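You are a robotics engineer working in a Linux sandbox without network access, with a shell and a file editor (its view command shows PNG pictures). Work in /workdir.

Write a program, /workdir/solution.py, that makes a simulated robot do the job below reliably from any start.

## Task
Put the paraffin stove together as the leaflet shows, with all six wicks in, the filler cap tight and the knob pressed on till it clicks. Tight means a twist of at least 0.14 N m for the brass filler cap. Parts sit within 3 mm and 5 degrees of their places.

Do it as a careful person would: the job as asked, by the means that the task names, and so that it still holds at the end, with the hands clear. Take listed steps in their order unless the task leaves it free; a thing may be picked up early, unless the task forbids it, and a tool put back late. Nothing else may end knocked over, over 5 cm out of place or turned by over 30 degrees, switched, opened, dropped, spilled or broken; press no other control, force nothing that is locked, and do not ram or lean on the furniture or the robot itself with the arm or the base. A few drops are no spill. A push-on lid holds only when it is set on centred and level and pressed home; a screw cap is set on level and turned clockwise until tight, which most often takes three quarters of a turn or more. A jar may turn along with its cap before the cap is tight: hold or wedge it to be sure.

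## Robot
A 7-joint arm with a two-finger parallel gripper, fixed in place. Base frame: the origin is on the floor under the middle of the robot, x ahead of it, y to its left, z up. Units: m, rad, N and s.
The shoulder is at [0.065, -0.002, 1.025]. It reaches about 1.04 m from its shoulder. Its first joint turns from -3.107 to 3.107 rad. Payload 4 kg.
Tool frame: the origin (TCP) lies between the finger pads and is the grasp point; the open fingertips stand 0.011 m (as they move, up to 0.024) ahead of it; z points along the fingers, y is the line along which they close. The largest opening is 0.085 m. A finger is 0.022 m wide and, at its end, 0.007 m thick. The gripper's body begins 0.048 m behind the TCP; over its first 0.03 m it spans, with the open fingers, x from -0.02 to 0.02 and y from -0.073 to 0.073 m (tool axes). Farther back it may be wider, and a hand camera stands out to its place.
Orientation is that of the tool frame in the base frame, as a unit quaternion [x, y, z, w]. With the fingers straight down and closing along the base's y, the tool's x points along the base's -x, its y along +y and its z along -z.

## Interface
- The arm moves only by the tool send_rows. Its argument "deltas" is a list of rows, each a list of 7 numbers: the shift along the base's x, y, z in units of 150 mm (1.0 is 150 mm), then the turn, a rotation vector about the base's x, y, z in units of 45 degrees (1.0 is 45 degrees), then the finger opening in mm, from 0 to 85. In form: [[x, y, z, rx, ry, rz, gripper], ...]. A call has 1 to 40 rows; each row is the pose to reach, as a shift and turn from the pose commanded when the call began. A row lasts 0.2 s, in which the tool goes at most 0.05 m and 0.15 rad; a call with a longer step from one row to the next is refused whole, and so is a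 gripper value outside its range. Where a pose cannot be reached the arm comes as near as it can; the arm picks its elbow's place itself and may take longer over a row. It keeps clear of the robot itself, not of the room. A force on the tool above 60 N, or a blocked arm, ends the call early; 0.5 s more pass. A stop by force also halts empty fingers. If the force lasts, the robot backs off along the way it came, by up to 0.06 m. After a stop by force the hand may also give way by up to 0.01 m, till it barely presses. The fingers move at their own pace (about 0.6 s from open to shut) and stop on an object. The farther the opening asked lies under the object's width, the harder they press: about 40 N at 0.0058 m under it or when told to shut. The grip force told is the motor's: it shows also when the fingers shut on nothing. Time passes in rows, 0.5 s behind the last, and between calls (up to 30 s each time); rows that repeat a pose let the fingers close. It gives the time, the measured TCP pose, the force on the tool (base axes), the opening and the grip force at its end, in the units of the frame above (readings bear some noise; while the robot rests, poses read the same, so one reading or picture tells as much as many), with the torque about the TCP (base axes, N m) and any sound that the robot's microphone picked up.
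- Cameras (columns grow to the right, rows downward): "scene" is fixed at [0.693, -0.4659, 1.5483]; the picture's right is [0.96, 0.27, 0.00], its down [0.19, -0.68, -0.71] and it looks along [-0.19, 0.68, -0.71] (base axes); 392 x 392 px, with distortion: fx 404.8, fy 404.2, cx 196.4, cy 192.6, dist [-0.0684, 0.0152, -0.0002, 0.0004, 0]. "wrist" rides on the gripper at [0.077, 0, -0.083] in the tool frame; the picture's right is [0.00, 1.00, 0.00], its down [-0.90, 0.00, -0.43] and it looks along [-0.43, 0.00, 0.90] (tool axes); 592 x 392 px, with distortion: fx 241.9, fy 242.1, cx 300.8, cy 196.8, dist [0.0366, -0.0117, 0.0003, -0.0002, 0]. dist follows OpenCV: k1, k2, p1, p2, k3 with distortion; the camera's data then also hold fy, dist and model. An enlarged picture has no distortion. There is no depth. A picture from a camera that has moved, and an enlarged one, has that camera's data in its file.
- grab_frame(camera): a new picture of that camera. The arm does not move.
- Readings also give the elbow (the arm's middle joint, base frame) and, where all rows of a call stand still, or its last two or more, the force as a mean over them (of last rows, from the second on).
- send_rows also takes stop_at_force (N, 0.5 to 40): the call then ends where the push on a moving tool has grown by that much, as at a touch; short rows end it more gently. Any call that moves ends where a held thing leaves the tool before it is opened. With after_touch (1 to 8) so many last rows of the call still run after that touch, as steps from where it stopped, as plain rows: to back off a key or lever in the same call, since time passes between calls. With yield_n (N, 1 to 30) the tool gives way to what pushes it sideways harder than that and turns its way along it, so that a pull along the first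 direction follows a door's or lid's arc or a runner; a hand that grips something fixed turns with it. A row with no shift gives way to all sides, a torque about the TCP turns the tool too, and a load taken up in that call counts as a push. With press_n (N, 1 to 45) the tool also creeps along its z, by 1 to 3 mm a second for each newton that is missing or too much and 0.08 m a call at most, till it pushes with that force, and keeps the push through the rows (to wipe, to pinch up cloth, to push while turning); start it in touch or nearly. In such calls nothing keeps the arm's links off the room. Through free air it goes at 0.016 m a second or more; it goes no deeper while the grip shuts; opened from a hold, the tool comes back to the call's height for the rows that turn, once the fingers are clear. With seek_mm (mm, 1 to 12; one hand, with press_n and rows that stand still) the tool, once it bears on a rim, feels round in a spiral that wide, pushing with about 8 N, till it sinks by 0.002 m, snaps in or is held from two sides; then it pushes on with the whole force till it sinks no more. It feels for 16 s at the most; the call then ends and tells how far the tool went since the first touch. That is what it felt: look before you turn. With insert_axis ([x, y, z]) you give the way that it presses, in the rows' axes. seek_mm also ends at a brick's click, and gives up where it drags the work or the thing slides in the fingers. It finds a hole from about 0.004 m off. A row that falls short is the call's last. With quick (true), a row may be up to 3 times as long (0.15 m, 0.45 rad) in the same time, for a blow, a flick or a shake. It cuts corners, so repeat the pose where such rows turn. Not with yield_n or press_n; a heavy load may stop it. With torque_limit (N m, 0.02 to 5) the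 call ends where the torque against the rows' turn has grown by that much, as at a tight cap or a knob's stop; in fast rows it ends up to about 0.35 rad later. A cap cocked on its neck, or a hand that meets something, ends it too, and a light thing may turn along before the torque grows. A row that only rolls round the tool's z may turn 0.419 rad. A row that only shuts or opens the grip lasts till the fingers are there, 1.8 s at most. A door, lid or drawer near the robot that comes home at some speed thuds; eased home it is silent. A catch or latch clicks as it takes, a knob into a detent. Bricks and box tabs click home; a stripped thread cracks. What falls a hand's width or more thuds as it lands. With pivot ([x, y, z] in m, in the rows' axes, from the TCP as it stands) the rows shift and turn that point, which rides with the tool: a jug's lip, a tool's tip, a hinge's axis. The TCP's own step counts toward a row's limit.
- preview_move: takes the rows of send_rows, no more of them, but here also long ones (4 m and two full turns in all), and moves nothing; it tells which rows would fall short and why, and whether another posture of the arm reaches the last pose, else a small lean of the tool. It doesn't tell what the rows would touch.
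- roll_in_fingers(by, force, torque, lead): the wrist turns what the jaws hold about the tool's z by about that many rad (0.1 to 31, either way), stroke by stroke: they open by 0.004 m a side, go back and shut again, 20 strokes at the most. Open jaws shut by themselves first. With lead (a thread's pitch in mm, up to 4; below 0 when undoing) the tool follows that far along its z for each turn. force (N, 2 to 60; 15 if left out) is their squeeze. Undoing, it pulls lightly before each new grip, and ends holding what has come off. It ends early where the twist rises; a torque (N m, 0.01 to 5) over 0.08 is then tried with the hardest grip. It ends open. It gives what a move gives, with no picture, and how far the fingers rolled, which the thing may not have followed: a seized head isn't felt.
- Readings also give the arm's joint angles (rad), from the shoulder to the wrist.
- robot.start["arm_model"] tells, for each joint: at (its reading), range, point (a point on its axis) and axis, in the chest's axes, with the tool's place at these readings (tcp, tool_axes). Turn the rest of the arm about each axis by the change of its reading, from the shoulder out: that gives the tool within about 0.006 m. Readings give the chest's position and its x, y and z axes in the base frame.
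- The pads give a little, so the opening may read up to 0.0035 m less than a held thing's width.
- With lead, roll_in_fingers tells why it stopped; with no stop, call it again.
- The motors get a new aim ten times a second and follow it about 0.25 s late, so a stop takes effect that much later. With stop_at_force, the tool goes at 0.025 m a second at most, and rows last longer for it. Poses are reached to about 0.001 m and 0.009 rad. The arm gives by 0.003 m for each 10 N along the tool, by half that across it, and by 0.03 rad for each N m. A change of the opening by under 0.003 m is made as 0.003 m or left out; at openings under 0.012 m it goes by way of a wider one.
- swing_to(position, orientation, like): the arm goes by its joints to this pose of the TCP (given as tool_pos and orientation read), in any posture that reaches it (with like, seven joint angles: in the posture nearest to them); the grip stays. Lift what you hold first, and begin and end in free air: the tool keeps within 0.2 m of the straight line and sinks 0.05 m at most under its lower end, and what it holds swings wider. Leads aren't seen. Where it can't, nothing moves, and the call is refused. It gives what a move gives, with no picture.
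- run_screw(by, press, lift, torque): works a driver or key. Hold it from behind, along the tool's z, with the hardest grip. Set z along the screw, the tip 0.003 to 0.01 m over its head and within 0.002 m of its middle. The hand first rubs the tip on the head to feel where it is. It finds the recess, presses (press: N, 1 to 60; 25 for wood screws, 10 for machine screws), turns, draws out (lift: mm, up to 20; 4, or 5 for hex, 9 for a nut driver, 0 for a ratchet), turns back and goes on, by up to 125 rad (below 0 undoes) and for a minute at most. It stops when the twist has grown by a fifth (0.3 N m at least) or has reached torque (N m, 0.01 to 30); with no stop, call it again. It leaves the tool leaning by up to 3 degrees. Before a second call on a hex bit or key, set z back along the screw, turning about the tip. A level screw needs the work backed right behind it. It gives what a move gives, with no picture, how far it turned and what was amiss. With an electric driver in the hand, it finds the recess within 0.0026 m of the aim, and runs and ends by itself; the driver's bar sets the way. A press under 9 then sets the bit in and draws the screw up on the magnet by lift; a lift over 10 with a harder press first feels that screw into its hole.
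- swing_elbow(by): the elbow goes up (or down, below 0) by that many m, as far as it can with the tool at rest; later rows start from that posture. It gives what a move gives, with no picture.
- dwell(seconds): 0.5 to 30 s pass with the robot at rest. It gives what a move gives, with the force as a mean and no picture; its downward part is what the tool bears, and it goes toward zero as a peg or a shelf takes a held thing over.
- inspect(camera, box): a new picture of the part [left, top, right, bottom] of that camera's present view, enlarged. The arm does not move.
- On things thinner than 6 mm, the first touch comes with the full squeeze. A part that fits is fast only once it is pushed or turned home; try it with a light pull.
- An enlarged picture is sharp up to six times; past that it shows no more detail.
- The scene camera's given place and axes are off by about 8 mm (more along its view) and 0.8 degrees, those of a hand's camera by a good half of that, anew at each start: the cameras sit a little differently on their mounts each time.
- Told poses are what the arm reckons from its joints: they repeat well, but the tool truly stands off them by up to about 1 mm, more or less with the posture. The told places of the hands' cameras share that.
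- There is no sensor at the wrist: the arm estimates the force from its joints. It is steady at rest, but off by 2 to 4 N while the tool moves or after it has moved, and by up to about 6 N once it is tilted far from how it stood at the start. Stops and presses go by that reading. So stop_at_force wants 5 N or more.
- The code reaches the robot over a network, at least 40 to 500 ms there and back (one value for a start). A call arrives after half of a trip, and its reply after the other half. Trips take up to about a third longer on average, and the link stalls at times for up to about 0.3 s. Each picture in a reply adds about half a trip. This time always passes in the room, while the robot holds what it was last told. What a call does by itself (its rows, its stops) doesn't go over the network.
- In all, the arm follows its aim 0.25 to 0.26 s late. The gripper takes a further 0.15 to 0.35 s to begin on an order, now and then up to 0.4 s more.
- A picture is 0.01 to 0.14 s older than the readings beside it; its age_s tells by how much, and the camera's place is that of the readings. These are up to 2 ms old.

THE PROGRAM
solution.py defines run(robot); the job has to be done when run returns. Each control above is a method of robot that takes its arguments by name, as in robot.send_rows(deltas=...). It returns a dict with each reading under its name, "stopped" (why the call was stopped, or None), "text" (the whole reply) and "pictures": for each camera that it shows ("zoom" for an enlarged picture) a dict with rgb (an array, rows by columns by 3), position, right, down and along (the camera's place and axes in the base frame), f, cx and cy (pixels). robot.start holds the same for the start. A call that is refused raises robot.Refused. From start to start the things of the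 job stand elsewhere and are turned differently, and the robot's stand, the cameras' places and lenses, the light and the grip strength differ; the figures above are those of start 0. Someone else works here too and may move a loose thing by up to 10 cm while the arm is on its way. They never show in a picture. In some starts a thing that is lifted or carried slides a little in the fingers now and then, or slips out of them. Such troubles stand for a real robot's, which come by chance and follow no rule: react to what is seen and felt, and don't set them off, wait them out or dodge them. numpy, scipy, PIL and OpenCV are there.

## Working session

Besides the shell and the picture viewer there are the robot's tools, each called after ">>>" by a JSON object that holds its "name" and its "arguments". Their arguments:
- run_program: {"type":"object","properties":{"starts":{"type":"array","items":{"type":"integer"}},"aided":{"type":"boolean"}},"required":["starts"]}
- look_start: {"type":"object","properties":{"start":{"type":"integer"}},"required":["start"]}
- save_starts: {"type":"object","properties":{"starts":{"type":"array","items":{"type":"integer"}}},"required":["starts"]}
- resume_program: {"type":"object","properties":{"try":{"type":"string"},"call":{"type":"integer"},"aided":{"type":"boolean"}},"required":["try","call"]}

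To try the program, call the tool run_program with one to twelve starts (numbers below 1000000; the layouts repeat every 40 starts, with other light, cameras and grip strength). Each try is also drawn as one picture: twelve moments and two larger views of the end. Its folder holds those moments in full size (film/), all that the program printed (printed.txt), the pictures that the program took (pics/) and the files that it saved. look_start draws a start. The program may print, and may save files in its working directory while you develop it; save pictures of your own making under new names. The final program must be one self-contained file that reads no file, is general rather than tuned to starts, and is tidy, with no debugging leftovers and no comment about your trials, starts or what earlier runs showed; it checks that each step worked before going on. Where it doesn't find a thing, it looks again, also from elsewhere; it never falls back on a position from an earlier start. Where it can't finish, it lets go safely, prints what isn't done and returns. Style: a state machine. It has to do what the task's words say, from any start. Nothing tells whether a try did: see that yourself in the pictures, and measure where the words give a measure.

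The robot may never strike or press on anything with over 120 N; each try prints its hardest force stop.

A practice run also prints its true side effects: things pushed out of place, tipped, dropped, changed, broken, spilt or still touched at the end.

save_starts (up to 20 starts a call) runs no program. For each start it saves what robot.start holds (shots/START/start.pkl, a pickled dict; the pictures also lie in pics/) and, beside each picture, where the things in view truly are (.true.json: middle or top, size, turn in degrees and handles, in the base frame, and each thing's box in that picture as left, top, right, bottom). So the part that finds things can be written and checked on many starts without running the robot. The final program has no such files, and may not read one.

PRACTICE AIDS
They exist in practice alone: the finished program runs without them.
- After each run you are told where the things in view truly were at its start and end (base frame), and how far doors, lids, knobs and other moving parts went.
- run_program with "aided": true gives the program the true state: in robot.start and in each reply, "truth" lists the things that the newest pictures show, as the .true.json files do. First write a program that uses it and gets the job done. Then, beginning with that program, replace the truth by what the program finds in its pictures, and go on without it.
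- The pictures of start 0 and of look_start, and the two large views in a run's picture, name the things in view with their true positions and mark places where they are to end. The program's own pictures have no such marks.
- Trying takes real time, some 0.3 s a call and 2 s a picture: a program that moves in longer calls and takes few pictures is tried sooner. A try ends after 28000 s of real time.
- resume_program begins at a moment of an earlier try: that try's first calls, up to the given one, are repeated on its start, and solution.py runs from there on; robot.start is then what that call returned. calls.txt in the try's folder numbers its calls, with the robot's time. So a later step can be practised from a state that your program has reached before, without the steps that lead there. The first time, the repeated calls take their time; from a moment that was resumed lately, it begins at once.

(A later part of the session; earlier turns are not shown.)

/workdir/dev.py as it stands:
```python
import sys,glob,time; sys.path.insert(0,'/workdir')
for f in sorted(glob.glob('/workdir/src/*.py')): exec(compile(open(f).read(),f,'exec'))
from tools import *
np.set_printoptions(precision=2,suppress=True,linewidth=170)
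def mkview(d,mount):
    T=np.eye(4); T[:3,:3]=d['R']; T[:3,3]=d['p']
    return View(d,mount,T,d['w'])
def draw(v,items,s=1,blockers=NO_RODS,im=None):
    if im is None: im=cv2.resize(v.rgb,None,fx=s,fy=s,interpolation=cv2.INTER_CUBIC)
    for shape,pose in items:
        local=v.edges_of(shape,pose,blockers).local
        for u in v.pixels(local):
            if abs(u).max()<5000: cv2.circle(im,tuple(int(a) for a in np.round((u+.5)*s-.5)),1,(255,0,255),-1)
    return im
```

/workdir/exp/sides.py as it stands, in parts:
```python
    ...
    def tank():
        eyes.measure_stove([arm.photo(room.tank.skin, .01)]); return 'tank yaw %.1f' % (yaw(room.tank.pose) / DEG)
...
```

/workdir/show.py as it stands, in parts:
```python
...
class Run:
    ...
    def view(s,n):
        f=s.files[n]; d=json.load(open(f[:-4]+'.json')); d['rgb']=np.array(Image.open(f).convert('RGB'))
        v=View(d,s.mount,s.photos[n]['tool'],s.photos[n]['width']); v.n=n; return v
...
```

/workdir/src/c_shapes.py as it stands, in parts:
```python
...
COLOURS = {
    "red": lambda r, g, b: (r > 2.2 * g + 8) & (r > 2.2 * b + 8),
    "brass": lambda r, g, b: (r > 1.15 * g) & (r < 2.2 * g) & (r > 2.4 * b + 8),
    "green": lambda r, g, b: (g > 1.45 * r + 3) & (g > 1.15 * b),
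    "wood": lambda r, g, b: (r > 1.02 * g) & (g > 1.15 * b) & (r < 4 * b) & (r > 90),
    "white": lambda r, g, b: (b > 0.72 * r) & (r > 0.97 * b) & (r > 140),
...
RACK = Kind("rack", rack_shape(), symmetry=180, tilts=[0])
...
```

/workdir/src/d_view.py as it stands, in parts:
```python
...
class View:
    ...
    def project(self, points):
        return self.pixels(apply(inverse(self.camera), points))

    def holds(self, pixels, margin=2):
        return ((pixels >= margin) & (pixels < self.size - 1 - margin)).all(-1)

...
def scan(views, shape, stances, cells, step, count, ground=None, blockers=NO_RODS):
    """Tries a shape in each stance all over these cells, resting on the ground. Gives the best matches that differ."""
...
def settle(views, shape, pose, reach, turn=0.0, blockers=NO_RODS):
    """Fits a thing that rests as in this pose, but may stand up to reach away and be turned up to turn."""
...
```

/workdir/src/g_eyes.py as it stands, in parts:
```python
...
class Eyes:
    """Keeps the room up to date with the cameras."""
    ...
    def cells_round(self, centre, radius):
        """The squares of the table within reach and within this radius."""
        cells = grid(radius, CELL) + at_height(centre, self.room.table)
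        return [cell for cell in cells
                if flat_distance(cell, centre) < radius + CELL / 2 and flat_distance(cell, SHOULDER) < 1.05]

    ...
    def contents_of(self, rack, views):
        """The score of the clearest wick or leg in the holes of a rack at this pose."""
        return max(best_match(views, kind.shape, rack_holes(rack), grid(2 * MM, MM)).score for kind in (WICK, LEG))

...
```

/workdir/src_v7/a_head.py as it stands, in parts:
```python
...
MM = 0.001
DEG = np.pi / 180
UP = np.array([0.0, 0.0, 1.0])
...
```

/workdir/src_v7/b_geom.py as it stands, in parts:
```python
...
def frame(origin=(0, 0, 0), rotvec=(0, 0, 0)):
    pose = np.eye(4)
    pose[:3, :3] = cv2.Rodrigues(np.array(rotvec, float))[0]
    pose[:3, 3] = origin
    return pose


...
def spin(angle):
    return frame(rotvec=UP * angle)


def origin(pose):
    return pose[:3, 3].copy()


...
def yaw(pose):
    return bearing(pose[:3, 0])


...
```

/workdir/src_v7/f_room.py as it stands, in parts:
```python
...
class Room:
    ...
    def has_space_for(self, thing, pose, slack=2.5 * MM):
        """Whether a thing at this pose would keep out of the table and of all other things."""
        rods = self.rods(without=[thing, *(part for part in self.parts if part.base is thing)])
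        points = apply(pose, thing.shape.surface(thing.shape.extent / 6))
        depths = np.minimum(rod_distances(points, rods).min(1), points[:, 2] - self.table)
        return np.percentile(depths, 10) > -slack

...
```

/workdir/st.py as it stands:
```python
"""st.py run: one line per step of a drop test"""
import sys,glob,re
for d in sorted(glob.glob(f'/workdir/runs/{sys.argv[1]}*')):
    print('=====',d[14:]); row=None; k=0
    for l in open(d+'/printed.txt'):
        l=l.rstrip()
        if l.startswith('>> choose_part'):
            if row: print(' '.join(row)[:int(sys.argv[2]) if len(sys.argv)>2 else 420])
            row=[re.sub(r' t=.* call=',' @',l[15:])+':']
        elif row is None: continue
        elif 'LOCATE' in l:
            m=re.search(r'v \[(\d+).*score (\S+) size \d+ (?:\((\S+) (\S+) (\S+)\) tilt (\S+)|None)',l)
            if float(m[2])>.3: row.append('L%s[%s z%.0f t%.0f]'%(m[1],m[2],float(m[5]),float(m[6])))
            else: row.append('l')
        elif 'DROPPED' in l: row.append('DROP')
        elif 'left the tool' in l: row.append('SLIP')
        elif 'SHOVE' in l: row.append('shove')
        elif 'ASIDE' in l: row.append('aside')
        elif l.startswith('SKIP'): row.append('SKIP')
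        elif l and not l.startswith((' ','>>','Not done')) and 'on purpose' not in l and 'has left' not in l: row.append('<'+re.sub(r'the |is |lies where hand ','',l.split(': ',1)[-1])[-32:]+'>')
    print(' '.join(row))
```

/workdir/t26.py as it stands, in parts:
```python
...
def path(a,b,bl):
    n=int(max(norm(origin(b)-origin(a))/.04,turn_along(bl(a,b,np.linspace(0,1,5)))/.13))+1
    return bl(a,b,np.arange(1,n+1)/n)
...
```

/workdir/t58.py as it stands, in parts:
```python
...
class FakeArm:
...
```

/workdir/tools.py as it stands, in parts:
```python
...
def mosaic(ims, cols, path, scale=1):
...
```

>>> {"name": "run_program", "arguments": {"starts": [96,89,90,91,92,93,94,98,99,124,131,134], "aided": true}}

```text
start 96: the program ran to its end; ended at 755 s after 445 calls; force stops 1, the hardest at 60 N; side effects: none; picture: runs/029_start96/film.png
truly, at the start (base frame, m): stove tank middle [0.492, 0.343, 0.79], turned -45.0 degrees; cotton wick middle [0.168, 0.484, 0.772], turned -46.0 degrees; cotton wick middle [0.197, 0.454, 0.772], turned -46.0 degrees; cotton wick middle [0.227, 0.424, 0.772], turned -46.0 degrees; cotton wick middle [0.256, 0.394, 0.772], turned -46.0 degrees; cotton wick middle [0.286, 0.364, 0.772], turned -46.0 degrees; cotton wick middle [0.199, 0.515, 0.772], turned -46.0 degrees; stove leg middle [0.258, 0.455, 0.818], turned -46.0 degrees; stove leg middle [0.288, 0.425, 0.818], turned -46.0 degrees; stove leg middle [0.317, 0.395, 0.818], turned -46.0 degrees; inner burner sleeve middle [0.686, 0.355, 0.77], turned -141.0 degrees; outer burner sleeve middle [0.543, 0.142, 0.775], turned -51.0 degrees; green chimney middle [0.417, 0.552, 0.787], turned -48.0 degrees; black top ring middle [0.742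, 0.163, 0.748], turned -45.0 degrees; pan support middle [0.331, 0.728, 0.755], turned -21.0 degrees; brass filler cap middle [0.667, 0.032, 0.748], turned -135.0 degrees
truly, at the end (base frame, m): stove tank middle [0.495, 0.337, 0.79], turned -49.0 degrees; cotton wick middle [0.462, 0.331, 0.822], turned -94.0 degrees; cotton wick middle [0.473, 0.362, 0.822], turned -65.0 degrees; cotton wick middle [0.517, 0.312, 0.822], turned -65.0 degrees; cotton wick middle [0.505, 0.368, 0.822], turned -80.0 degrees; cotton wick middle [0.528, 0.343, 0.822], turned -64.0 degrees; cotton wick middle [0.484, 0.306, 0.822], turned -80.0 degrees; stove leg middle [0.51, 0.257, 0.868], turned -29.0 degrees; stove leg middle [0.418, 0.365, 0.868], turned -125.0 degrees; stove leg middle [0.557, 0.39, 0.868], turned -85.0 degrees; inner burner sleeve middle [0.495, 0.337, 0.855], turned -130.0 degrees; outer burner sleeve middle [0.495, 0.337, 0.86], turned -25.0 degrees; green chimney middle [0.495, 0.338, 0.872], turned -63.0 degrees; black top ring middle [0.496, 0.337, 0.938], turned -49.0 degrees; pan support middle [0.496, 0.339, 0.941], turned -49.0 degrees; brass filler cap middle [0.431, 0.282, 0.837], turned -109.0 degrees

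start 89: the program ran to its end; ended at 2759 s after 924 calls; force stops 0; side effects: none; picture: runs/029_start89/film.png
truly, at the start (base frame, m): stove tank middle [0.513, 0.357, 0.79], turned -45.0 degrees; cotton wick middle [0.15, 0.55, 0.772], turned -31.0 degrees; cotton wick middle [0.186, 0.529, 0.772], turned -31.0 degrees; cotton wick middle [0.222, 0.507, 0.772], turned -31.0 degrees; cotton wick middle [0.258, 0.485, 0.772], turned -31.0 degrees; cotton wick middle [0.293, 0.464, 0.772], turned -31.0 degrees; cotton wick middle [0.172, 0.588, 0.772], turned -31.0 degrees; stove leg middle [0.244, 0.545, 0.818], turned -31.0 degrees; stove leg middle [0.28, 0.523, 0.818], turned -31.0 degrees; stove leg middle [0.316, 0.501, 0.818], turned -31.0 degrees; inner burner sleeve middle [0.602, 0.059, 0.77], turned 116.0 degrees; outer burner sleeve middle [0.531, 0.14, 0.775], turned 48.0 degrees; green chimney middle [0.418, 0.536, 0.787], turned -45.0 degrees; black top ring middle [0.742, 0.163, 0.748], turned -45.0 degrees; pan support middle [0.392, 0.769, 0.755], turned 122.0 degrees; brass filler cap middle [0.725, -0.026, 0.748], turned -64.0 degrees
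truly, at the end (base frame, m): stove tank middle [0.516, 0.35, 0.79], turned -52.0 degrees; cotton wick middle [0.15, 0.55, 0.772], turned -31.0 degrees; cotton wick middle [0.186, 0.529, 0.772], turned -31.0 degrees; cotton wick middle [0.222, 0.507, 0.772], turned -31.0 degrees; cotton wick middle [0.258, 0.486, 0.772], turned -31.0 degrees; cotton wick middle [0.549, 0.355, 0.822], turned -24.0 degrees; cotton wick middle [0.172, 0.588, 0.772], turned -31.0 degrees; stove leg middle [0.245, 0.545, 0.818], turned -31.0 degrees; stove leg middle [0.28, 0.524, 0.818], turned -31.0 degrees; stove leg middle [0.322, 0.505, 0.819], turned -30.0 degrees; inner burner sleeve middle [0.602, 0.059, 0.77], turned 116.0 degrees; outer burner sleeve middle [0.531, 0.14, 0.775], turned 48.0 degrees; green chimney middle [0.418, 0.536, 0.787], turned -45.0 degrees; black top ring middle [0.742, 0.163, 0.748], turned -45.0 degrees; pan support middle [0.392, 0.769, 0.755], turned 122.0 degrees; brass filler cap middle [0.45, 0.299, 0.837], turned -30.0 degrees

start 90: the program ran to its end; ended at 746 s after 426 calls; force stops 0; side effects: none; picture: runs/029_start90/film.png
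truly, at the start (base frame, m): stove tank middle [0.544, 0.398, 0.79], turned -44.0 degrees; cotton wick middle [0.186, 0.528, 0.772], turned -45.0 degrees; cotton wick middle [0.215, 0.498, 0.772], turned -45.0 degrees; cotton wick middle [0.245, 0.468, 0.772], turned -45.0 degrees; cotton wick middle [0.274, 0.438, 0.772], turned -45.0 degrees; cotton wick middle [0.304, 0.408, 0.772], turned -45.0 degrees; cotton wick middle [0.217, 0.558, 0.772], turned -45.0 degrees; stove leg middle [0.276, 0.499, 0.818], turned -45.0 degrees; stove leg middle [0.306, 0.469, 0.818], turned -45.0 degrees; stove leg middle [0.335, 0.439, 0.818], turned -45.0 degrees; inner burner sleeve middle [0.65, 0.092, 0.77], turned -20.0 degrees; outer burner sleeve middle [0.565, 0.171, 0.775], turned 134.0 degrees; green chimney middle [0.427, 0.595, 0.787], turned -30.0 degrees; black top ring middle [0.778, 0.198, 0.748], turned -45.0 degrees; pan support middle [0.394, 0.81, 0.755], turned 42.0 degrees; brass filler cap middle [0.721, -0.027, 0.748], turned 160.0 degrees
truly, at the end (base frame, m): stove tank middle [0.547, 0.395, 0.79], turned -48.0 degrees; cotton wick middle [0.515, 0.387, 0.822], turned -93.0 degrees; cotton wick middle [0.524, 0.419, 0.822], turned -78.0 degrees; cotton wick middle [0.569, 0.37, 0.822], turned -78.0 degrees; cotton wick middle [0.557, 0.426, 0.822], turned -92.0 degrees; cotton wick middle [0.578, 0.402, 0.822], turned -18.0 degrees; cotton wick middle [0.537, 0.363, 0.822], turned -77.0 degrees; stove leg middle [0.564, 0.315, 0.868], turned -3.0 degrees; stove leg middle [0.468, 0.42, 0.868], turned -123.0 degrees; stove leg middle [0.607, 0.45, 0.868], turned -78.0 degrees; inner burner sleeve middle [0.547, 0.394, 0.855], turned 7.0 degrees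; outer burner sleeve middle [0.547, 0.395, 0.86], turned 146.0 degrees; green chimney middle [0.547, 0.395, 0.872], turned -48.0 degrees; black top ring middle [0.547, 0.394, 0.938], turned -48.0 degrees; pan support middle [0.547, 0.394, 0.941], turned 42.0 degrees; brass filler cap middle [0.484, 0.338, 0.837], turned 173.0 degrees

start 91: the program ran to its end; ended at 922 s after 435 calls; force stops 0; side effects: none; picture: runs/029_start91/film.png
truly, at the start (base frame, m): stove tank middle [0.561, 0.338, 0.79], turned -45.0 degrees; cotton wick middle [0.176, 0.49, 0.772], turned -48.0 degrees; cotton wick middle [0.204, 0.459, 0.772], turned -48.0 degrees; cotton wick middle [0.232, 0.428, 0.772], turned -48.0 degrees; cotton wick middle [0.259, 0.396, 0.772], turned -48.0 degrees; cotton wick middle [0.287, 0.365, 0.772], turned -48.0 degrees; cotton wick middle [0.209, 0.52, 0.772], turned -48.0 degrees; stove leg middle [0.265, 0.457, 0.818], turned -48.0 degrees; stove leg middle [0.292, 0.425, 0.818], turned -48.0 degrees; stove leg middle [0.32, 0.394, 0.818], turned -48.0 degrees; inner burner sleeve middle [0.624, 0.042, 0.77], turned -49.0 degrees; outer burner sleeve middle [0.584, 0.125, 0.775], turned -45.0 degrees; green chimney middle [0.451, 0.496, 0.787], turned -39.0 degrees; black top ring middle [0.795, 0.113, 0.748], turned -42.0 degrees; pan support middle [0.303, 0.704, 0.755], turned 43.0 degrees; brass filler cap middle [0.726, -0.03, 0.748], turned 42.0 degrees
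truly, at the end (base frame, m): stove tank middle [0.562, 0.336, 0.79], turned -47.0 degrees; cotton wick middle [0.53, 0.328, 0.822], turned -106.0 degrees; cotton wick middle [0.539, 0.36, 0.822], turned -61.0 degrees; cotton wick middle [0.585, 0.312, 0.822], turned -77.0 degrees; cotton wick middle [0.572, 0.368, 0.822], turned -92.0 degrees; cotton wick middle [0.594, 0.344, 0.822], turned -76.0 degrees; cotton wick middle [0.552, 0.304, 0.822], turned -91.0 degrees; stove leg middle [0.582, 0.256, 0.868], turned -31.0 degrees; stove leg middle [0.484, 0.359, 0.868], turned -121.0 degrees; stove leg middle [0.622, 0.392, 0.868], turned -92.0 degrees; inner burner sleeve middle [0.563, 0.336, 0.855], turned -6.0 degrees; outer burner sleeve middle [0.562, 0.335, 0.86], turned 17.0 degrees; green chimney middle [0.563, 0.336, 0.872], turned -57.0 degrees; black top ring middle [0.562, 0.336, 0.938], turned -47.0 degrees; pan support middle [0.562, 0.337, 0.941], turned 43.0 degrees; brass filler cap middle [0.501, 0.278, 0.837], turned 75.0 degrees

start 92: the program ran to its end; ended at 789 s after 415 calls; force stops 0; side effects: none; picture: runs/029_start92/film.png
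truly, at the start (base frame, m): stove tank middle [0.45, 0.387, 0.79], turned -47.0 degrees; cotton wick middle [0.092, 0.496, 0.772], turned -45.0 degrees; cotton wick middle [0.122, 0.466, 0.772], turned -45.0 degrees; cotton wick middle [0.151, 0.436, 0.772], turned -45.0 degrees; cotton wick middle [0.18, 0.406, 0.772], turned -45.0 degrees; cotton wick middle [0.21, 0.376, 0.772], turned -45.0 degrees; cotton wick middle [0.123, 0.527, 0.772], turned -45.0 degrees; stove leg middle [0.182, 0.467, 0.818], turned -45.0 degrees; stove leg middle [0.212, 0.437, 0.818], turned -45.0 degrees; stove leg middle [0.241, 0.407, 0.818], turned -45.0 degrees; inner burner sleeve middle [0.507, 0.06, 0.77], turned 61.0 degrees; outer burner sleeve middle [0.493, 0.183, 0.775], turned -47.0 degrees; green chimney middle [0.316, 0.525, 0.787], turned 34.0 degrees; black top ring middle [0.69, 0.145, 0.748], turned -45.0 degrees; pan support middle [0.196, 0.728, 0.755], turned 136.0 degrees; brass filler cap middle [0.615, 0.013, 0.748], turned -23.0 degrees
truly, at the end (base frame, m): stove tank middle [0.449, 0.387, 0.79], turned -47.0 degrees; cotton wick middle [0.416, 0.379, 0.822], turned -63.0 degrees; cotton wick middle [0.427, 0.411, 0.822], turned -63.0 degrees; cotton wick middle [0.472, 0.362, 0.822], turned -63.0 degrees; cotton wick middle [0.458, 0.419, 0.822], turned -2.0 degrees; cotton wick middle [0.481, 0.394, 0.822], turned -18.0 degrees; cotton wick middle [0.439, 0.355, 0.822], turned -92.0 degrees; stove leg middle [0.467, 0.307, 0.868], turned -32.0 degrees; stove leg middle [0.371, 0.411, 0.868], turned -137.0 degrees; stove leg middle [0.51, 0.443, 0.868], turned -93.0 degrees; inner burner sleeve middle [0.449, 0.387, 0.855], turned 88.0 degrees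; outer burner sleeve middle [0.45, 0.386, 0.86], turned -20.0 degrees; green chimney middle [0.449, 0.387, 0.872], turned 21.0 degrees; black top ring middle [0.449, 0.386, 0.938], turned -48.0 degrees; pan support middle [0.449, 0.385, 0.941], turned 132.0 degrees; brass filler cap middle [0.387, 0.33, 0.837], turned 20.0 degrees

start 93: the program ran to its end; ended at 755 s after 414 calls; force stops 0; side effects: none; picture: runs/029_start93/film.png
truly, at the start (base frame, m): stove tank middle [0.513, 0.286, 0.79], turned -45.0 degrees; cotton wick middle [0.186, 0.449, 0.772], turned -60.0 degrees; cotton wick middle [0.207, 0.412, 0.772], turned -60.0 degrees; cotton wick middle [0.228, 0.376, 0.772], turned -60.0 degrees; cotton wick middle [0.249, 0.339, 0.772], turned -60.0 degrees; cotton wick middle [0.27, 0.303, 0.772], turned -60.0 degrees; cotton wick middle [0.224, 0.471, 0.772], turned -60.0 degrees; stove leg middle [0.266, 0.398, 0.818], turned -60.0 degrees; stove leg middle [0.287, 0.361, 0.818], turned -60.0 degrees; stove leg middle [0.308, 0.325, 0.818], turned -60.0 degrees; inner burner sleeve middle [0.592, 0.002, 0.77], turned -148.0 degrees; outer burner sleeve middle [0.549, 0.089, 0.775], turned -45.0 degrees; green chimney middle [0.381, 0.473, 0.787], turned -35.0 degrees; black top ring middle [0.749, 0.063, 0.748], turned -49.0 degrees; pan support middle [0.27, 0.608, 0.755], turned -127.0 degrees; brass filler cap middle [0.656, -0.051, 0.748], turned -48.0 degrees
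truly, at the end (base frame, m): stove tank middle [0.512, 0.286, 0.79], turned -46.0 degrees; cotton wick middle [0.481, 0.278, 0.822], turned -106.0 degrees; cotton wick middle [0.488, 0.31, 0.822], turned -76.0 degrees; cotton wick middle [0.535, 0.262, 0.822], turned -31.0 degrees; cotton wick middle [0.521, 0.318, 0.822], turned -47.0 degrees; cotton wick middle [0.544, 0.294, 0.822], turned -31.0 degrees; cotton wick middle [0.502, 0.254, 0.822], turned -105.0 degrees; stove leg middle [0.532, 0.206, 0.868], turned -31.0 degrees; stove leg middle [0.433, 0.309, 0.868], turned -122.0 degrees; stove leg middle [0.571, 0.343, 0.868], turned -121.0 degrees; inner burner sleeve middle [0.513, 0.287, 0.855], turned -118.0 degrees; outer burner sleeve middle [0.512, 0.287, 0.86], turned -15.0 degrees; green chimney middle [0.512, 0.286, 0.872], turned -50.0 degrees; black top ring middle [0.512, 0.287, 0.938], turned -46.0 degrees; pan support middle [0.512, 0.287, 0.941], turned -136.0 degrees; brass filler cap middle [0.451, 0.228, 0.837], turned -19.0 degrees

start 94: the program ran to its end; ended at 688 s after 411 calls; force stops 0; side effects: none; picture: runs/029_start94/film.png
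truly, at the start (base frame, m): stove tank middle [0.477, 0.393, 0.79], turned -45.0 degrees; cotton wick middle [0.134, 0.564, 0.772], turned -48.0 degrees; cotton wick middle [0.162, 0.533, 0.772], turned -48.0 degrees; cotton wick middle [0.19, 0.501, 0.772], turned -48.0 degrees; cotton wick middle [0.218, 0.47, 0.772], turned -48.0 degrees; cotton wick middle [0.246, 0.439, 0.772], turned -48.0 degrees; cotton wick middle [0.167, 0.593, 0.772], turned -48.0 degrees; stove leg middle [0.223, 0.531, 0.818], turned -48.0 degrees; stove leg middle [0.251, 0.5, 0.818], turned -48.0 degrees; stove leg middle [0.279, 0.468, 0.818], turned -48.0 degrees; inner burner sleeve middle [0.618, 0.314, 0.77], turned 44.0 degrees; outer burner sleeve middle [0.45, 0.175, 0.775], turned -133.0 degrees; green chimney middle [0.351, 0.568, 0.787], turned 154.0 degrees; black top ring middle [0.706, 0.187, 0.748], turned -45.0 degrees; pan support middle [0.249, 0.8, 0.755], turned -83.0 degrees; brass filler cap middle [0.682, -0.037, 0.748], turned 84.0 degrees
truly, at the end (base frame, m): stove tank middle [0.477, 0.393, 0.79], turned -45.0 degrees; cotton wick middle [0.444, 0.384, 0.822], turned -105.0 degrees; cotton wick middle [0.453, 0.416, 0.822], turned -75.0 degrees; cotton wick middle [0.5, 0.369, 0.822], turned -75.0 degrees; cotton wick middle [0.485, 0.424, 0.822], turned -76.0 degrees; cotton wick middle [0.508, 0.402, 0.822], turned -15.0 degrees; cotton wick middle [0.468, 0.361, 0.822], turned -90.0 degrees; stove leg middle [0.498, 0.313, 0.868], turned -3.0 degrees; stove leg middle [0.398, 0.415, 0.868], turned -105.0 degrees; stove leg middle [0.535, 0.451, 0.868], turned -90.0 degrees; inner burner sleeve middle [0.478, 0.393, 0.855], turned 79.0 degrees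; outer burner sleeve middle [0.477, 0.393, 0.86], turned -101.0 degrees; green chimney middle [0.477, 0.393, 0.872], turned 123.0 degrees; black top ring middle [0.477, 0.393, 0.938], turned -45.0 degrees; pan support middle [0.477, 0.393, 0.941], turned -135.0 degrees; brass filler cap middle [0.417, 0.334, 0.837], turned -112.0 degrees

start 98: the program ran to its end; ended at 760 s after 425 calls; force stops 0; side effects: none; picture: runs/029_start98/film.png
truly, at the start (base frame, m): stove tank middle [0.565, 0.344, 0.79], turned -47.0 degrees; cotton wick middle [0.223, 0.457, 0.772], turned -45.0 degrees; cotton wick middle [0.252, 0.428, 0.772], turned -45.0 degrees; cotton wick middle [0.282, 0.398, 0.772], turned -45.0 degrees; cotton wick middle [0.312, 0.368, 0.772], turned -45.0 degrees; cotton wick middle [0.342, 0.339, 0.772], turned -45.0 degrees; cotton wick middle [0.254, 0.489, 0.772], turned -45.0 degrees; stove leg middle [0.313, 0.429, 0.818], turned -45.0 degrees; stove leg middle [0.343, 0.4, 0.818], turned -45.0 degrees; stove leg middle [0.373, 0.37, 0.818], turned -45.0 degrees; inner burner sleeve middle [0.755, -0.073, 0.77], turned -52.0 degrees; outer burner sleeve middle [0.576, 0.113, 0.775], turned -42.0 degrees; green chimney middle [0.412, 0.501, 0.787], turned 129.0 degrees; black top ring middle [0.773, 0.144, 0.748], turned -47.0 degrees; pan support middle [0.296, 0.662, 0.755], turned -12.0 degrees; brass filler cap middle [0.66, 0.023, 0.748], turned -173.0 degrees
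truly, at the end (base frame, m): stove tank middle [0.566, 0.343, 0.79], turned -49.0 degrees; cotton wick middle [0.533, 0.337, 0.822], turned -94.0 degrees; cotton wick middle [0.576, 0.374, 0.822], turned -93.0 degrees; cotton wick middle [0.597, 0.35, 0.822], turned -79.0 degrees; cotton wick middle [0.555, 0.312, 0.822], turned -94.0 degrees; stove leg middle [0.582, 0.263, 0.868], turned -18.0 degrees; stove leg middle [0.488, 0.369, 0.868], turned -138.0 degrees; stove leg middle [0.627, 0.397, 0.868], turned -78.0 degrees; inner burner sleeve middle [0.566, 0.344, 0.855], turned -11.0 degrees; outer burner sleeve middle [0.566, 0.343, 0.86], turned -30.0 degrees; green chimney middle [0.565, 0.344, 0.872], turned 111.0 degrees; black top ring middle [0.566, 0.343, 0.938], turned -48.0 degrees; pan support middle [0.566, 0.344, 0.941], turned -49.0 degrees; brass filler cap middle [0.503, 0.287, 0.837], turned -145.0 degrees; leaflet middle [0.708, 0.523, 0.873], turned -45.0 degrees; wick block middle [0.298, 0.413, 0.752], turned -45.0 degrees

start 99: the program ran to its end; ended at 735 s after 435 calls; force stops 0; side effects: none; picture: runs/029_start99/film.png
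truly, at the start (base frame, m): stove tank middle [0.477, 0.393, 0.79], turned -45.0 degrees; cotton wick middle [0.128, 0.571, 0.772], turned -45.0 degrees; cotton wick middle [0.157, 0.541, 0.772], turned -45.0 degrees; cotton wick middle [0.187, 0.511, 0.772], turned -45.0 degrees; cotton wick middle [0.217, 0.481, 0.772], turned -45.0 degrees; cotton wick middle [0.246, 0.451, 0.772], turned -45.0 degrees; cotton wick middle [0.159, 0.602, 0.772], turned -45.0 degrees; stove leg middle [0.218, 0.542, 0.818], turned -45.0 degrees; stove leg middle [0.248, 0.512, 0.818], turned -45.0 degrees; stove leg middle [0.277, 0.482, 0.818], turned -45.0 degrees; inner burner sleeve middle [0.571, 0.122, 0.77], turned -50.0 degrees; outer burner sleeve middle [0.513, 0.195, 0.775], turned -45.0 degrees; green chimney middle [0.361, 0.55, 0.787], turned 147.0 degrees; black top ring middle [0.729, 0.178, 0.748], turned -43.0 degrees; pan support middle [0.258, 0.73, 0.755], turned -169.0 degrees; brass filler cap middle [0.647, 0.026, 0.748], turned 39.0 degrees
truly, at the end (base frame, m): stove tank middle [0.482, 0.388, 0.79], turned -50.0 degrees; cotton wick middle [0.449, 0.382, 0.822], turned -65.0 degrees; cotton wick middle [0.46, 0.413, 0.822], turned -66.0 degrees; cotton wick middle [0.502, 0.362, 0.822], turned -81.0 degrees; cotton wick middle [0.493, 0.418, 0.822], turned -36.0 degrees; cotton wick middle [0.514, 0.393, 0.822], turned -21.0 degrees; cotton wick middle [0.469, 0.357, 0.822], turned -81.0 degrees; stove leg middle [0.495, 0.307, 0.868], turned -36.0 degrees; stove leg middle [0.405, 0.416, 0.868], turned -126.0 degrees; stove leg middle [0.545, 0.44, 0.868], turned -96.0 degrees; inner burner sleeve middle [0.482, 0.388, 0.855], turned -10.0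 degrees; outer burner sleeve middle [0.482, 0.388, 0.86], turned -20.0 degrees; green chimney middle [0.482, 0.388, 0.872], turned 127.0 degrees; black top ring middle [0.481, 0.388, 0.938], turned -50.0 degrees; pan support middle [0.48, 0.389, 0.941], turned 130.0 degrees; brass filler cap middle [0.417, 0.334, 0.837], turned 80.0 degrees

start 124: the program ran to its end; ended at 685 s after 407 calls; force stops 0; side effects: none; picture: runs/029_start124/film.png
truly, at the start (base frame, m): stove tank middle [0.477, 0.322, 0.79], turned -45.0 degrees; cotton wick middle [0.158, 0.452, 0.772], turned -41.0 degrees; cotton wick middle [0.19, 0.425, 0.772], turned -41.0 degrees; cotton wick middle [0.221, 0.397, 0.772], turned -41.0 degrees; cotton wick middle [0.253, 0.369, 0.772], turned -41.0 degrees; cotton wick middle [0.284, 0.342, 0.772], turned -41.0 degrees; cotton wick middle [0.187, 0.485, 0.772], turned -41.0 degrees; stove leg middle [0.25, 0.43, 0.818], turned -41.0 degrees; stove leg middle [0.282, 0.402, 0.818], turned -41.0 degrees; stove leg middle [0.313, 0.375, 0.818], turned -41.0 degrees; inner burner sleeve middle [0.565, 0.015, 0.77], turned -35.0 degrees; outer burner sleeve middle [0.497, 0.109, 0.775], turned -45.0 degrees; green chimney middle [0.368, 0.495, 0.787], turned 22.0 degrees; black top ring middle [0.708, 0.135, 0.748], turned -48.0 degrees; pan support middle [0.317, 0.718, 0.755], turned -88.0 degrees; brass filler cap middle [0.659, -0.093, 0.748], turned 7.0 degrees
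truly, at the end (base frame, m): stove tank middle [0.48, 0.317, 0.79], turned -49.0 degrees; cotton wick middle [0.448, 0.31, 0.822], turned -94.0 degrees; cotton wick middle [0.459, 0.342, 0.822], turned -64.0 degrees; cotton wick middle [0.502, 0.292, 0.822], turned -64.0 degrees; cotton wick middle [0.491, 0.349, 0.822], turned -78.0 degrees; cotton wick middle [0.513, 0.323, 0.822], turned -64.0 degrees; cotton wick middle [0.47, 0.286, 0.822], turned -79.0 degrees; stove leg middle [0.496, 0.237, 0.868], turned -19.0 degrees; stove leg middle [0.402, 0.343, 0.868], turned -123.0 degrees; stove leg middle [0.542, 0.371, 0.868], turned -79.0 degrees; inner burner sleeve middle [0.48, 0.317, 0.855], turned 6.0 degrees; outer burner sleeve middle [0.481, 0.316, 0.86], turned -19.0 degrees; green chimney middle [0.481, 0.318, 0.872], turned 5.0 degrees; black top ring middle [0.481, 0.317, 0.938], turned -49.0 degrees; pan support middle [0.48, 0.317, 0.941], turned -138.0 degrees; brass filler cap middle [0.417, 0.262, 0.837], turned 4.0 degrees

start 131: the program ran to its end; ended at 775 s after 440 calls; force stops 0; side effects: none; picture: runs/029_start131/film.png
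truly, at the start (base frame, m): stove tank middle [0.561, 0.338, 0.79], turned -45.0 degrees; cotton wick middle [0.176, 0.49, 0.772], turned -48.0 degrees; cotton wick middle [0.204, 0.459, 0.772], turned -48.0 degrees; cotton wick middle [0.232, 0.428, 0.772], turned -48.0 degrees; cotton wick middle [0.259, 0.396, 0.772], turned -48.0 degrees; cotton wick middle [0.287, 0.365, 0.772], turned -48.0 degrees; cotton wick middle [0.209, 0.52, 0.772], turned -48.0 degrees; stove leg middle [0.265, 0.457, 0.818], turned -48.0 degrees; stove leg middle [0.292, 0.425, 0.818], turned -48.0 degrees; stove leg middle [0.32, 0.394, 0.818], turned -48.0 degrees; inner burner sleeve middle [0.624, 0.042, 0.77], turned -49.0 degrees; outer burner sleeve middle [0.584, 0.125, 0.775], turned -45.0 degrees; green chimney middle [0.451, 0.496, 0.787], turned -39.0 degrees; black top ring middle [0.795, 0.113, 0.748], turned -42.0 degrees; pan support middle [0.303, 0.704, 0.755], turned 43.0 degrees; brass filler cap middle [0.726, -0.03, 0.748], turned 42.0 degrees
truly, at the end (base frame, m): stove tank middle [0.562, 0.335, 0.79], turned -48.0 degrees; cotton wick middle [0.53, 0.327, 0.822], turned -93.0 degrees; cotton wick middle [0.54, 0.359, 0.822], turned -63.0 degrees; cotton wick middle [0.584, 0.31, 0.822], turned -78.0 degrees; cotton wick middle [0.572, 0.366, 0.822], turned -78.0 degrees; cotton wick middle [0.594, 0.341, 0.822], turned -78.0 degrees; cotton wick middle [0.553, 0.304, 0.822], turned -93.0 degrees; stove leg middle [0.579, 0.254, 0.868], turned -18.0 degrees; stove leg middle [0.484, 0.36, 0.868], turned -123.0 degrees; stove leg middle [0.623, 0.39, 0.868], turned -78.0 degrees; inner burner sleeve middle [0.562, 0.335, 0.855], turned -9.0 degrees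; outer burner sleeve middle [0.563, 0.335, 0.86], turned -36.0 degrees; green chimney middle [0.563, 0.335, 0.872], turned -57.0 degrees; black top ring middle [0.562, 0.336, 0.938], turned -48.0 degrees; pan support middle [0.561, 0.336, 0.941], turned 43.0 degrees; brass filler cap middle [0.5, 0.278, 0.837], turned 72.0 degrees

start 134: the program ran to its end; ended at 764 s after 406 calls; force stops 0; side effects: none; picture: runs/029_start134/film.png
truly, at the start (base frame, m): stove tank middle [0.477, 0.393, 0.79], turned -45.0 degrees; stove leg middle [0.223, 0.531, 0.818], turned -48.0 degrees; stove leg middle [0.251, 0.5, 0.818], turned -48.0 degrees; stove leg middle [0.279, 0.468, 0.818], turned -48.0 degrees; inner burner sleeve middle [0.618, 0.314, 0.77], turned 44.0 degrees; outer burner sleeve middle [0.45, 0.175, 0.775], turned -133.0 degrees; green chimney middle [0.351, 0.568, 0.787], turned 154.0 degrees; black top ring middle [0.706, 0.187, 0.748], turned -45.0 degrees; pan support middle [0.249, 0.8, 0.755], turned -83.0 degrees; brass filler cap middle [0.682, -0.037, 0.748], turned 84.0 degrees; red wick knob middle [0.611, 0.046, 0.749], turned 97.0 degrees
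truly, at the end (base frame, m): stove tank middle [0.479, 0.39, 0.79], turned -48.0 degrees; cotton wick middle [0.447, 0.383, 0.822], turned -108.0 degrees; cotton wick middle [0.457, 0.414, 0.822], turned -79.0 degrees; cotton wick middle [0.502, 0.365, 0.822], turned -79.0 degrees; cotton wick middle [0.49, 0.421, 0.822], turned -33.0 degrees; cotton wick middle [0.512, 0.397, 0.822], turned -18.0 degrees; cotton wick middle [0.47, 0.359, 0.822], turned -93.0 degrees; stove leg middle [0.496, 0.31, 0.868], turned -34.0 degrees; stove leg middle [0.402, 0.416, 0.868], turned -124.0 degrees; stove leg middle [0.541, 0.444, 0.868], turned -78.0 degrees; inner burner sleeve middle [0.48, 0.391, 0.855], turned 27.0 degrees; outer burner sleeve middle [0.479, 0.39, 0.86], turned -107.0 degrees; green chimney middle [0.48, 0.391, 0.872], turned 136.0 degrees; black top ring middle [0.479, 0.391, 0.938], turned -49.0 degrees; pan support middle [0.478, 0.391, 0.941], turned -139.0 degrees; brass filler cap middle [0.417, 0.334, 0.837], turned -170.0 degrees
```

```bash
cd /workdir && grep -n -E '^>>|!!|^[a-z_]+:|Not done' runs/029_start89/printed.txt | cut -c1-200 | sed -n '18,75p'; echo; grep -B6 -A4 -E '60 N|above' runs/029_start96/printed.txt | cut -c1-260
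```

```text
31:>> carry filler cap t=200 cpu=96 call=114
34:>> line_up filler cap t=212 cpu=97 call=119
39:>> lower filler cap t=216 cpu=99 call=126
40:   !! stopped in row 5: TOUCH | None | F [ 0.9 -0.9  0.5] w 31.7 tcp [451.1 291.7 864.6] q [ 0.2  0.5 -0.4  1.9 -0.1  0.5  0.9] []
41:>> let_go filler cap t=220 cpu=99 call=128
43:>> tighten_cap filler cap t=224 cpu=99 call=131
44:   !! the twist at the wrist rose to the torque asked for | None | F [ 2.  -0.1  0.6] w 46.8 tcp [451.4 298.8 854.9] q [ 0.7  0.6  0.1  1.6 -0.1  0.9 -0.5] ['fingers rolled: 13.09', 'strokes: 7']
47:>> choose_part wick t=303 cpu=99 call=139
48:>> search wick t=303 cpu=99 call=139
72:>> approach wick t=845 cpu=265 call=314
76:>> take_hold wick t=856 cpu=269 call=318
77:>> carry wick t=861 cpu=269 call=321
80:>> line_up wick t=871 cpu=270 call=325
85:>> lower wick t=876 cpu=272 call=332
86:>> let_go wick t=880 cpu=272 call=333
88:>> choose_part wick t=883 cpu=272 call=336
89:>> search wick t=883 cpu=272 call=336
120:>> approach wick t=1644 cpu=508 call=569
124:>> take_hold wick t=1655 cpu=509 call=574
125:take_hold: the fingers did not close on the wick
126:>> recover wick t=1660 cpu=510 call=577
127:>> search wick t=1667 cpu=510 call=580
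172:search: the wick is not to be seen
173:>> give_up wick t=2754 cpu=836 call=923
174:Not done: wick, wick, wick, wick, wick, inner sleeve, outer sleeve, chimney, leg, leg, leg, top ring, pan support

>> line_up pan support t=739 cpu=172 call=432
      measure_held v [190] 0.70/94 0.71/95 0.79/106  change [-0.5 -0.4  0.2] 0.4deg w 6.0 | T-e [0.6 0.5 0.7] tilt 0 yaw -50.0
      measure_stove v [191, 192] scores 0.48 (494.5 336.4 0.0) tilt 0.0 dir 0 yaw -45.7 | T-e [0.8 0.4 0.2] tilt 0 yaw -49.0
      measure_held v [193] 0.74/100 0.74/100 0.80/111  change [-0.2 -0.2  0.3] 0.5deg w 6.0 | T-e [-0.3 -0.   0. ] tilt 1 yaw -47.0
      measure_stove v [194, 195] scores 0.38 (494.6 336.5 0.0) tilt 0.0 dir 0 yaw -46.7 | T-e [0.6 0.2 0.2] tilt 0 yaw -49.0
>> lower pan support t=743 cpu=175 call=439
   !! stopped in row 6: the force on the tool passed its limit at 60 N (the readings are from after the stop); the commanded pose is now the measured one | None | F [1.6 1.9 1.9] w 6.0 tcp [473.9 316.6 960. ] q [ 0.7  0.3  0.2  1.9 -0.2  0.5  0.3] []
>> let_go pan support t=748 cpu=175 call=441
      measure_seated v [196] 0.72/108 0.78/118 score 0.72 off [0.2 1.5 0.1] tilt 0.4 yaw -1.5 | T-e [0.7 0.7 0.2] tilt 0 yaw -49.0
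>> choose_part  t=752 cpu=175 call=444
>> finish  t=752 cpu=175 call=444
```

```bash
cd /workdir && python st.py 029 | cut -c1-260
```

```text
===== 029_start124
knob @36:
filler cap @67:
wick @98:
wick @120:
wick @142:
wick @164:
wick @186:
wick @208:
inner sleeve @230:
outer sleeve @252:
chimney @273:
leg @294:
leg @316:
leg @339:
top ring @362:
pan support @384:
 @406: <The stove complete.>
===== 029_start131
knob @36:
filler cap @70:
wick @100:
wick @122:
wick @144:
wick @166:
wick @188:
wick @210:
inner sleeve @232:
outer sleeve @254:
chimney @275:
leg @296:
leg @319:
leg @341:
top ring @363:
pan support @387: SLIP L179[0.89 z0 t0]
 @439: <The stove complete.>
===== 029_start134
knob @35:
filler cap @67:
wick @97:
wick @119:
wick @141:
wick @163:
wick @185:
wick @207:
inner sleeve @229:
outer sleeve @250:
chimney @271:
leg @292:
leg @314:
leg @336:
top ring @358:
pan support @382:
 @405: <The stove complete.>
===== 029_start89
knob @74:
filler cap @107:
wick @139: l l l l l l l l l l l l l l L132[0.69 z5 t0]
wick @336: L149[0.32 z9 t93] l l l l l l l l l l l l l L209[0.38 z18 t0] l l l l L230[0.48 z22 t0] <fingers did not close on wick> L239[0.36 z22 t0] L242[0.39 z22 t0] L245[0.39 z22 t0] l l l l l l l l L281[0.38 z17 t0] l l l l l l l l l l l l l l l l l l l <wi
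===== 029_start90
knob @39:
filler cap @73:
wick @103:
wick @125:
wick @147:
wick @170:
wick @193:
wick @215:
inner sleeve @237:
outer sleeve @259:
chimney @280:
leg @301:
leg @323:
leg @353:
top ring @379:
pan support @403:
 @425: <The stove complete.>
===== 029_start91
knob @37:
filler cap @69:
wick @99:
wick @121:
wick @143:
wick @165:
wick @187:
wick @209:
inner sleeve @232:
outer sleeve @254: <outer sleeve not where it was> L117[0.76 z-0 t0]
chimney @300:
leg @321:
leg @344:
leg @366:
top ring @388:
pan support @412:
 @434: <The stove complete.>
===== 029_start92
knob @38:
filler cap @71:
wick @101:
wick @123:
wick @145:
wick @167:
wick @189:
wick @212:
inner sleeve @234:
outer sleeve @256:
chimney @277:
leg @299:
leg @322:
leg @344:
top ring @366:
pan support @392:
 @414: <The stove complete.>
===== 029_start93
knob @37:
filler cap @69:
wick @99:
wick @121:
wick @143:
wick @165:
wick @187:
wick @210:
inner sleeve @232:
outer sleeve @254:
chimney @275:
leg @300:
leg @322:
leg @344:
top ring @366:
pan support @391:
 @413: <The stove complete.>
===== 029_start94
knob @36:
filler cap @68:
wick @99:
wick @121:
wick @143:
wick @165:
wick @187:
wick @209:
inner sleeve @231:
outer sleeve @252:
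chimney @273:
leg @294:
leg @316:
leg @342:
top ring @364:
pan support @388:
 @410: <The stove complete.>
===== 029_start96
knob @36:
filler cap @68:
wick @99:
wick @121:
wick @143:
wick @165:
wick @187:
wick @209:
inner sleeve @231:
outer sleeve @254:
chimney @275: SLIP L128[0.82 z-0 t0]
leg @324:
leg @355:
leg @377:
top ring @399:
pan support @421:
 @444: <The stove complete.>
===== 029_start98
knob @36:
filler cap @76:
wick @106:
wick @128:
wick @150:
wick @172:
wick @194:
wick @217:
inner sleeve @239:
outer sleeve @261:
chimney @283:
leg @305:
leg @328:
leg @356:
top ring @378:
pan support @402:
 @424: <The stove complete.>
===== 029_start99
knob @36:
filler cap @68:
wick @98:
wick @120:
wick @142:
wick @164:
wick @186:
wick @208:
inner sleeve @230:
outer sleeve @252:
chimney @273:
leg @294:
leg @320:
leg @342:
top ring @365: <top ring not where it was> L170[0.86 z-0 t0]
pan support @411:
 @434: <The stove complete.>
```

```bash
cd /workdir && head -14 runs/029_start89/printed.txt | cut -c1-200; python - <<'EOF'
import sys; sys.path.insert(0,'/workdir')
from show import *
R=Run('029_start89')
room,_=R.room([e for e in R.log if 'snap' in e][0]['snap'])
print([(t.kind.name, None if t.pose is None else (origin(t.pose)*1e3).round()) for t in (room.rack,*room.parts)])
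ims=[R.view(n).rgb.copy() for n in (7,19,32,45)]
mosaic(ims,2,'/workdir/tmp/show.png',1)
EOF
```

```text
>> find_tank knob t=0 cpu=0 call=0
>> survey knob t=36 cpu=4 call=18
>> survey knob t=89 cpu=86 call=37
>> survey knob t=111 cpu=89 call=56
>> choose_part knob t=135 cpu=92 call=74
>> approach knob t=135 cpu=92 call=74
      grip cost 0.18 (10, 0, 0, 0) rel 1 pitch 10 roll 0 crowd 0.0 open 14 (649.7 -17.1 0.0) tilt 0.0 dir 0 yaw 0.0
      measure_loose v [46] score 0.75 (650.5 -16.3 0.0) tilt 0.0 dir 0 yaw 0.0 
      measure_loose v [47] score 0.76 (650.5 -16.4 0.0) tilt 0.0 dir 0 yaw 0.0 
>> take_hold knob t=146 cpu=92 call=78
>> carry knob t=152 cpu=92 call=81
      setting cost 0.04 seat rel -2 pitch 10 roll -0 (593.2 335.8 89.4) tilt 0.0 dir -122 yaw 30.0
      measure_held v [48] 0.68/18 0.70/19 0.68/19  change [ 0.1  0.  -0. ] 0.2deg w 27.6 
>> line_up knob t=161 cpu=93 call=85
[('rack', array([214., 537., 740.])), ('knob', array([650., -17., 740.])), ('filler cap', array([724., -26., 740.])), ('wick', None), ('wick', None), ('wick', None), ('wick', None), ('wick', None), ('wick', None), ('inner sleeve', array([601.,  60., 740.])), ('outer sleeve', array([530., 140., 740.])), ('chimney', array([418., 536., 740.])), ('leg', array([300., 513., 745.])), ('leg', None), ('leg', None), ('top ring', array([741., 163., 740.])), ('pan support', array([391., 770., 740.]))]
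```

View /workdir/tmp/show.png

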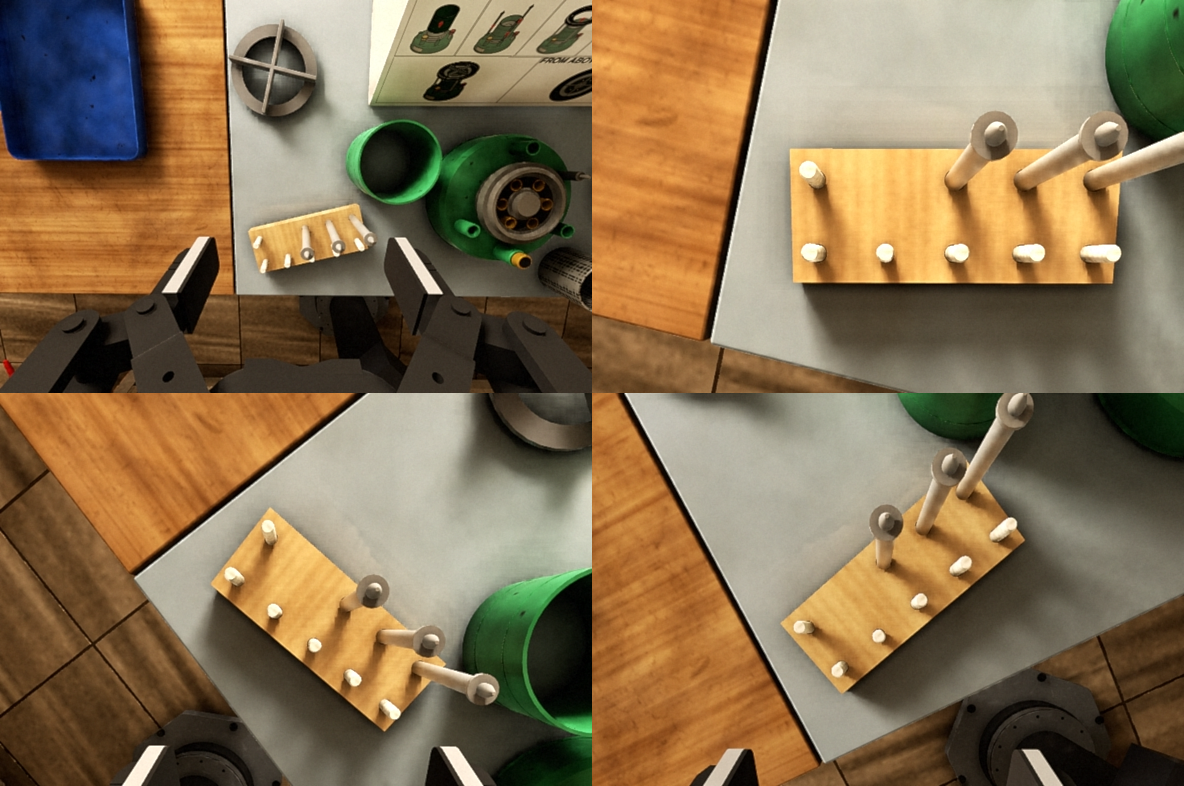

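```bash
cd /workdir && cat > t64.py <<'EOF'
from t58 import *
def survey_views(R):
    first=min(n for n in range(2,14) if abs(R.view(n).focal-R.view(0).focal)<1 and abs(R.view(n-1).focal-R.view(0).focal)>1 and n>=6)
    return first,[R.view(first+3*k+j) for k in range(4) for j in (1,2)]
if __name__=='__main__':
    R=Run(sys.argv[1]); room,_=R.room([e for e in R.log if 'snap' in e][0]['snap'])
    for t in (room.rack,*room.parts): t.pose=None; t.base=None
    first,close=survey_views(R); E=Eyes(FakeArm(R),room)
    cells=[cell for cell in E.cells_round(room.tank.middle,0.7) if any(view.holds(view.project(cell),-40) for view in close)]
    stances=[spin(turn) for turn in np.arange(0,np.pi,10*DEG)]
    rough=scan(close,RACK.shape,stances,cells,5*MM,20)
    for o in rough[:10]:
        f=settle(close,RACK.shape,o.pose,8*MM,6*DEG)
        print('%.2f/%.0f'%(o.score,o.merit),origin(o.pose)*1e3,round(yaw(o.pose)/DEG),room.has_space_for(room.rack,o.pose,6*MM),'-> %.2f/%.0f'%(f.score,f.merit),origin(f.pose)*1e3,round(yaw(f.pose)/DEG),'contents %.2f'%E.contents_of(f.pose,close))
    true=frame((.2328,.526,room.table),UP*-31*DEG); f=settle(close,RACK.shape,true,8*MM,6*DEG); print(f.score,f.merit,origin(f.pose),E.contents_of(f.pose,close))
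    ims=[draw(v,[(RACK.shape,f.pose)]) for v in close[:4]]
    for im,v in zip(ims,close): im[COLOURS['wood'](*cv2.split(v.smooth))]//=2
    mosaic(ims,2,'/workdir/tmp/show.png',1)
EOF
python t64.py 029_start89
```

```text
0.64/85 [231.76 527.78 739.86] 150 True -> 0.61/80 [230.52 526.03 739.89] 149 contents 0.35
0.52/55 [241.76 777.78 739.86] 40 True -> 0.35/33 [242.19 780.42 739.87] 45 contents 0.13
0.38/55 [286.76 492.78 739.86] 150 True -> 0.35/45 [281.16 495.78 739.89] 149 contents 0.11
0.53/53 [636.76 502.78 739.86] 140 True -> 0.47/44 [638.42 504.43 739.85] 135 contents 0.20
0.47/46 [216.76 757.78 739.86] 40 True -> 0.38/34 [219.29 757.5  739.86] 45 contents 0.13
0.47/45 [211.76 747.78 739.86] 50 True -> 0.40/36 [208.73 746.92 739.86] 45 contents 0.12
0.47/45 [646.76 492.78 739.86] 130 True -> 0.44/41 [650.87 491.22 739.85] 135 contents 0.18
0.45/44 [191.76 547.78 739.86] 150 True -> 0.38/38 [197.32 545.82 739.89] 149 contents 0.36
0.34/44 [826.76  47.78 739.86] 50 True -> 0.22/22 [824.05  47.36 739.86] 45 contents 0.10
0.44/44 [936.76 -17.22 739.86] 50 True -> 0.36/34 [934.01 -21.13 739.86] 46 contents 0.11
0.6143643360259704 80.72625177070046 [0.23 0.53 0.74] 0.367659906690445
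```

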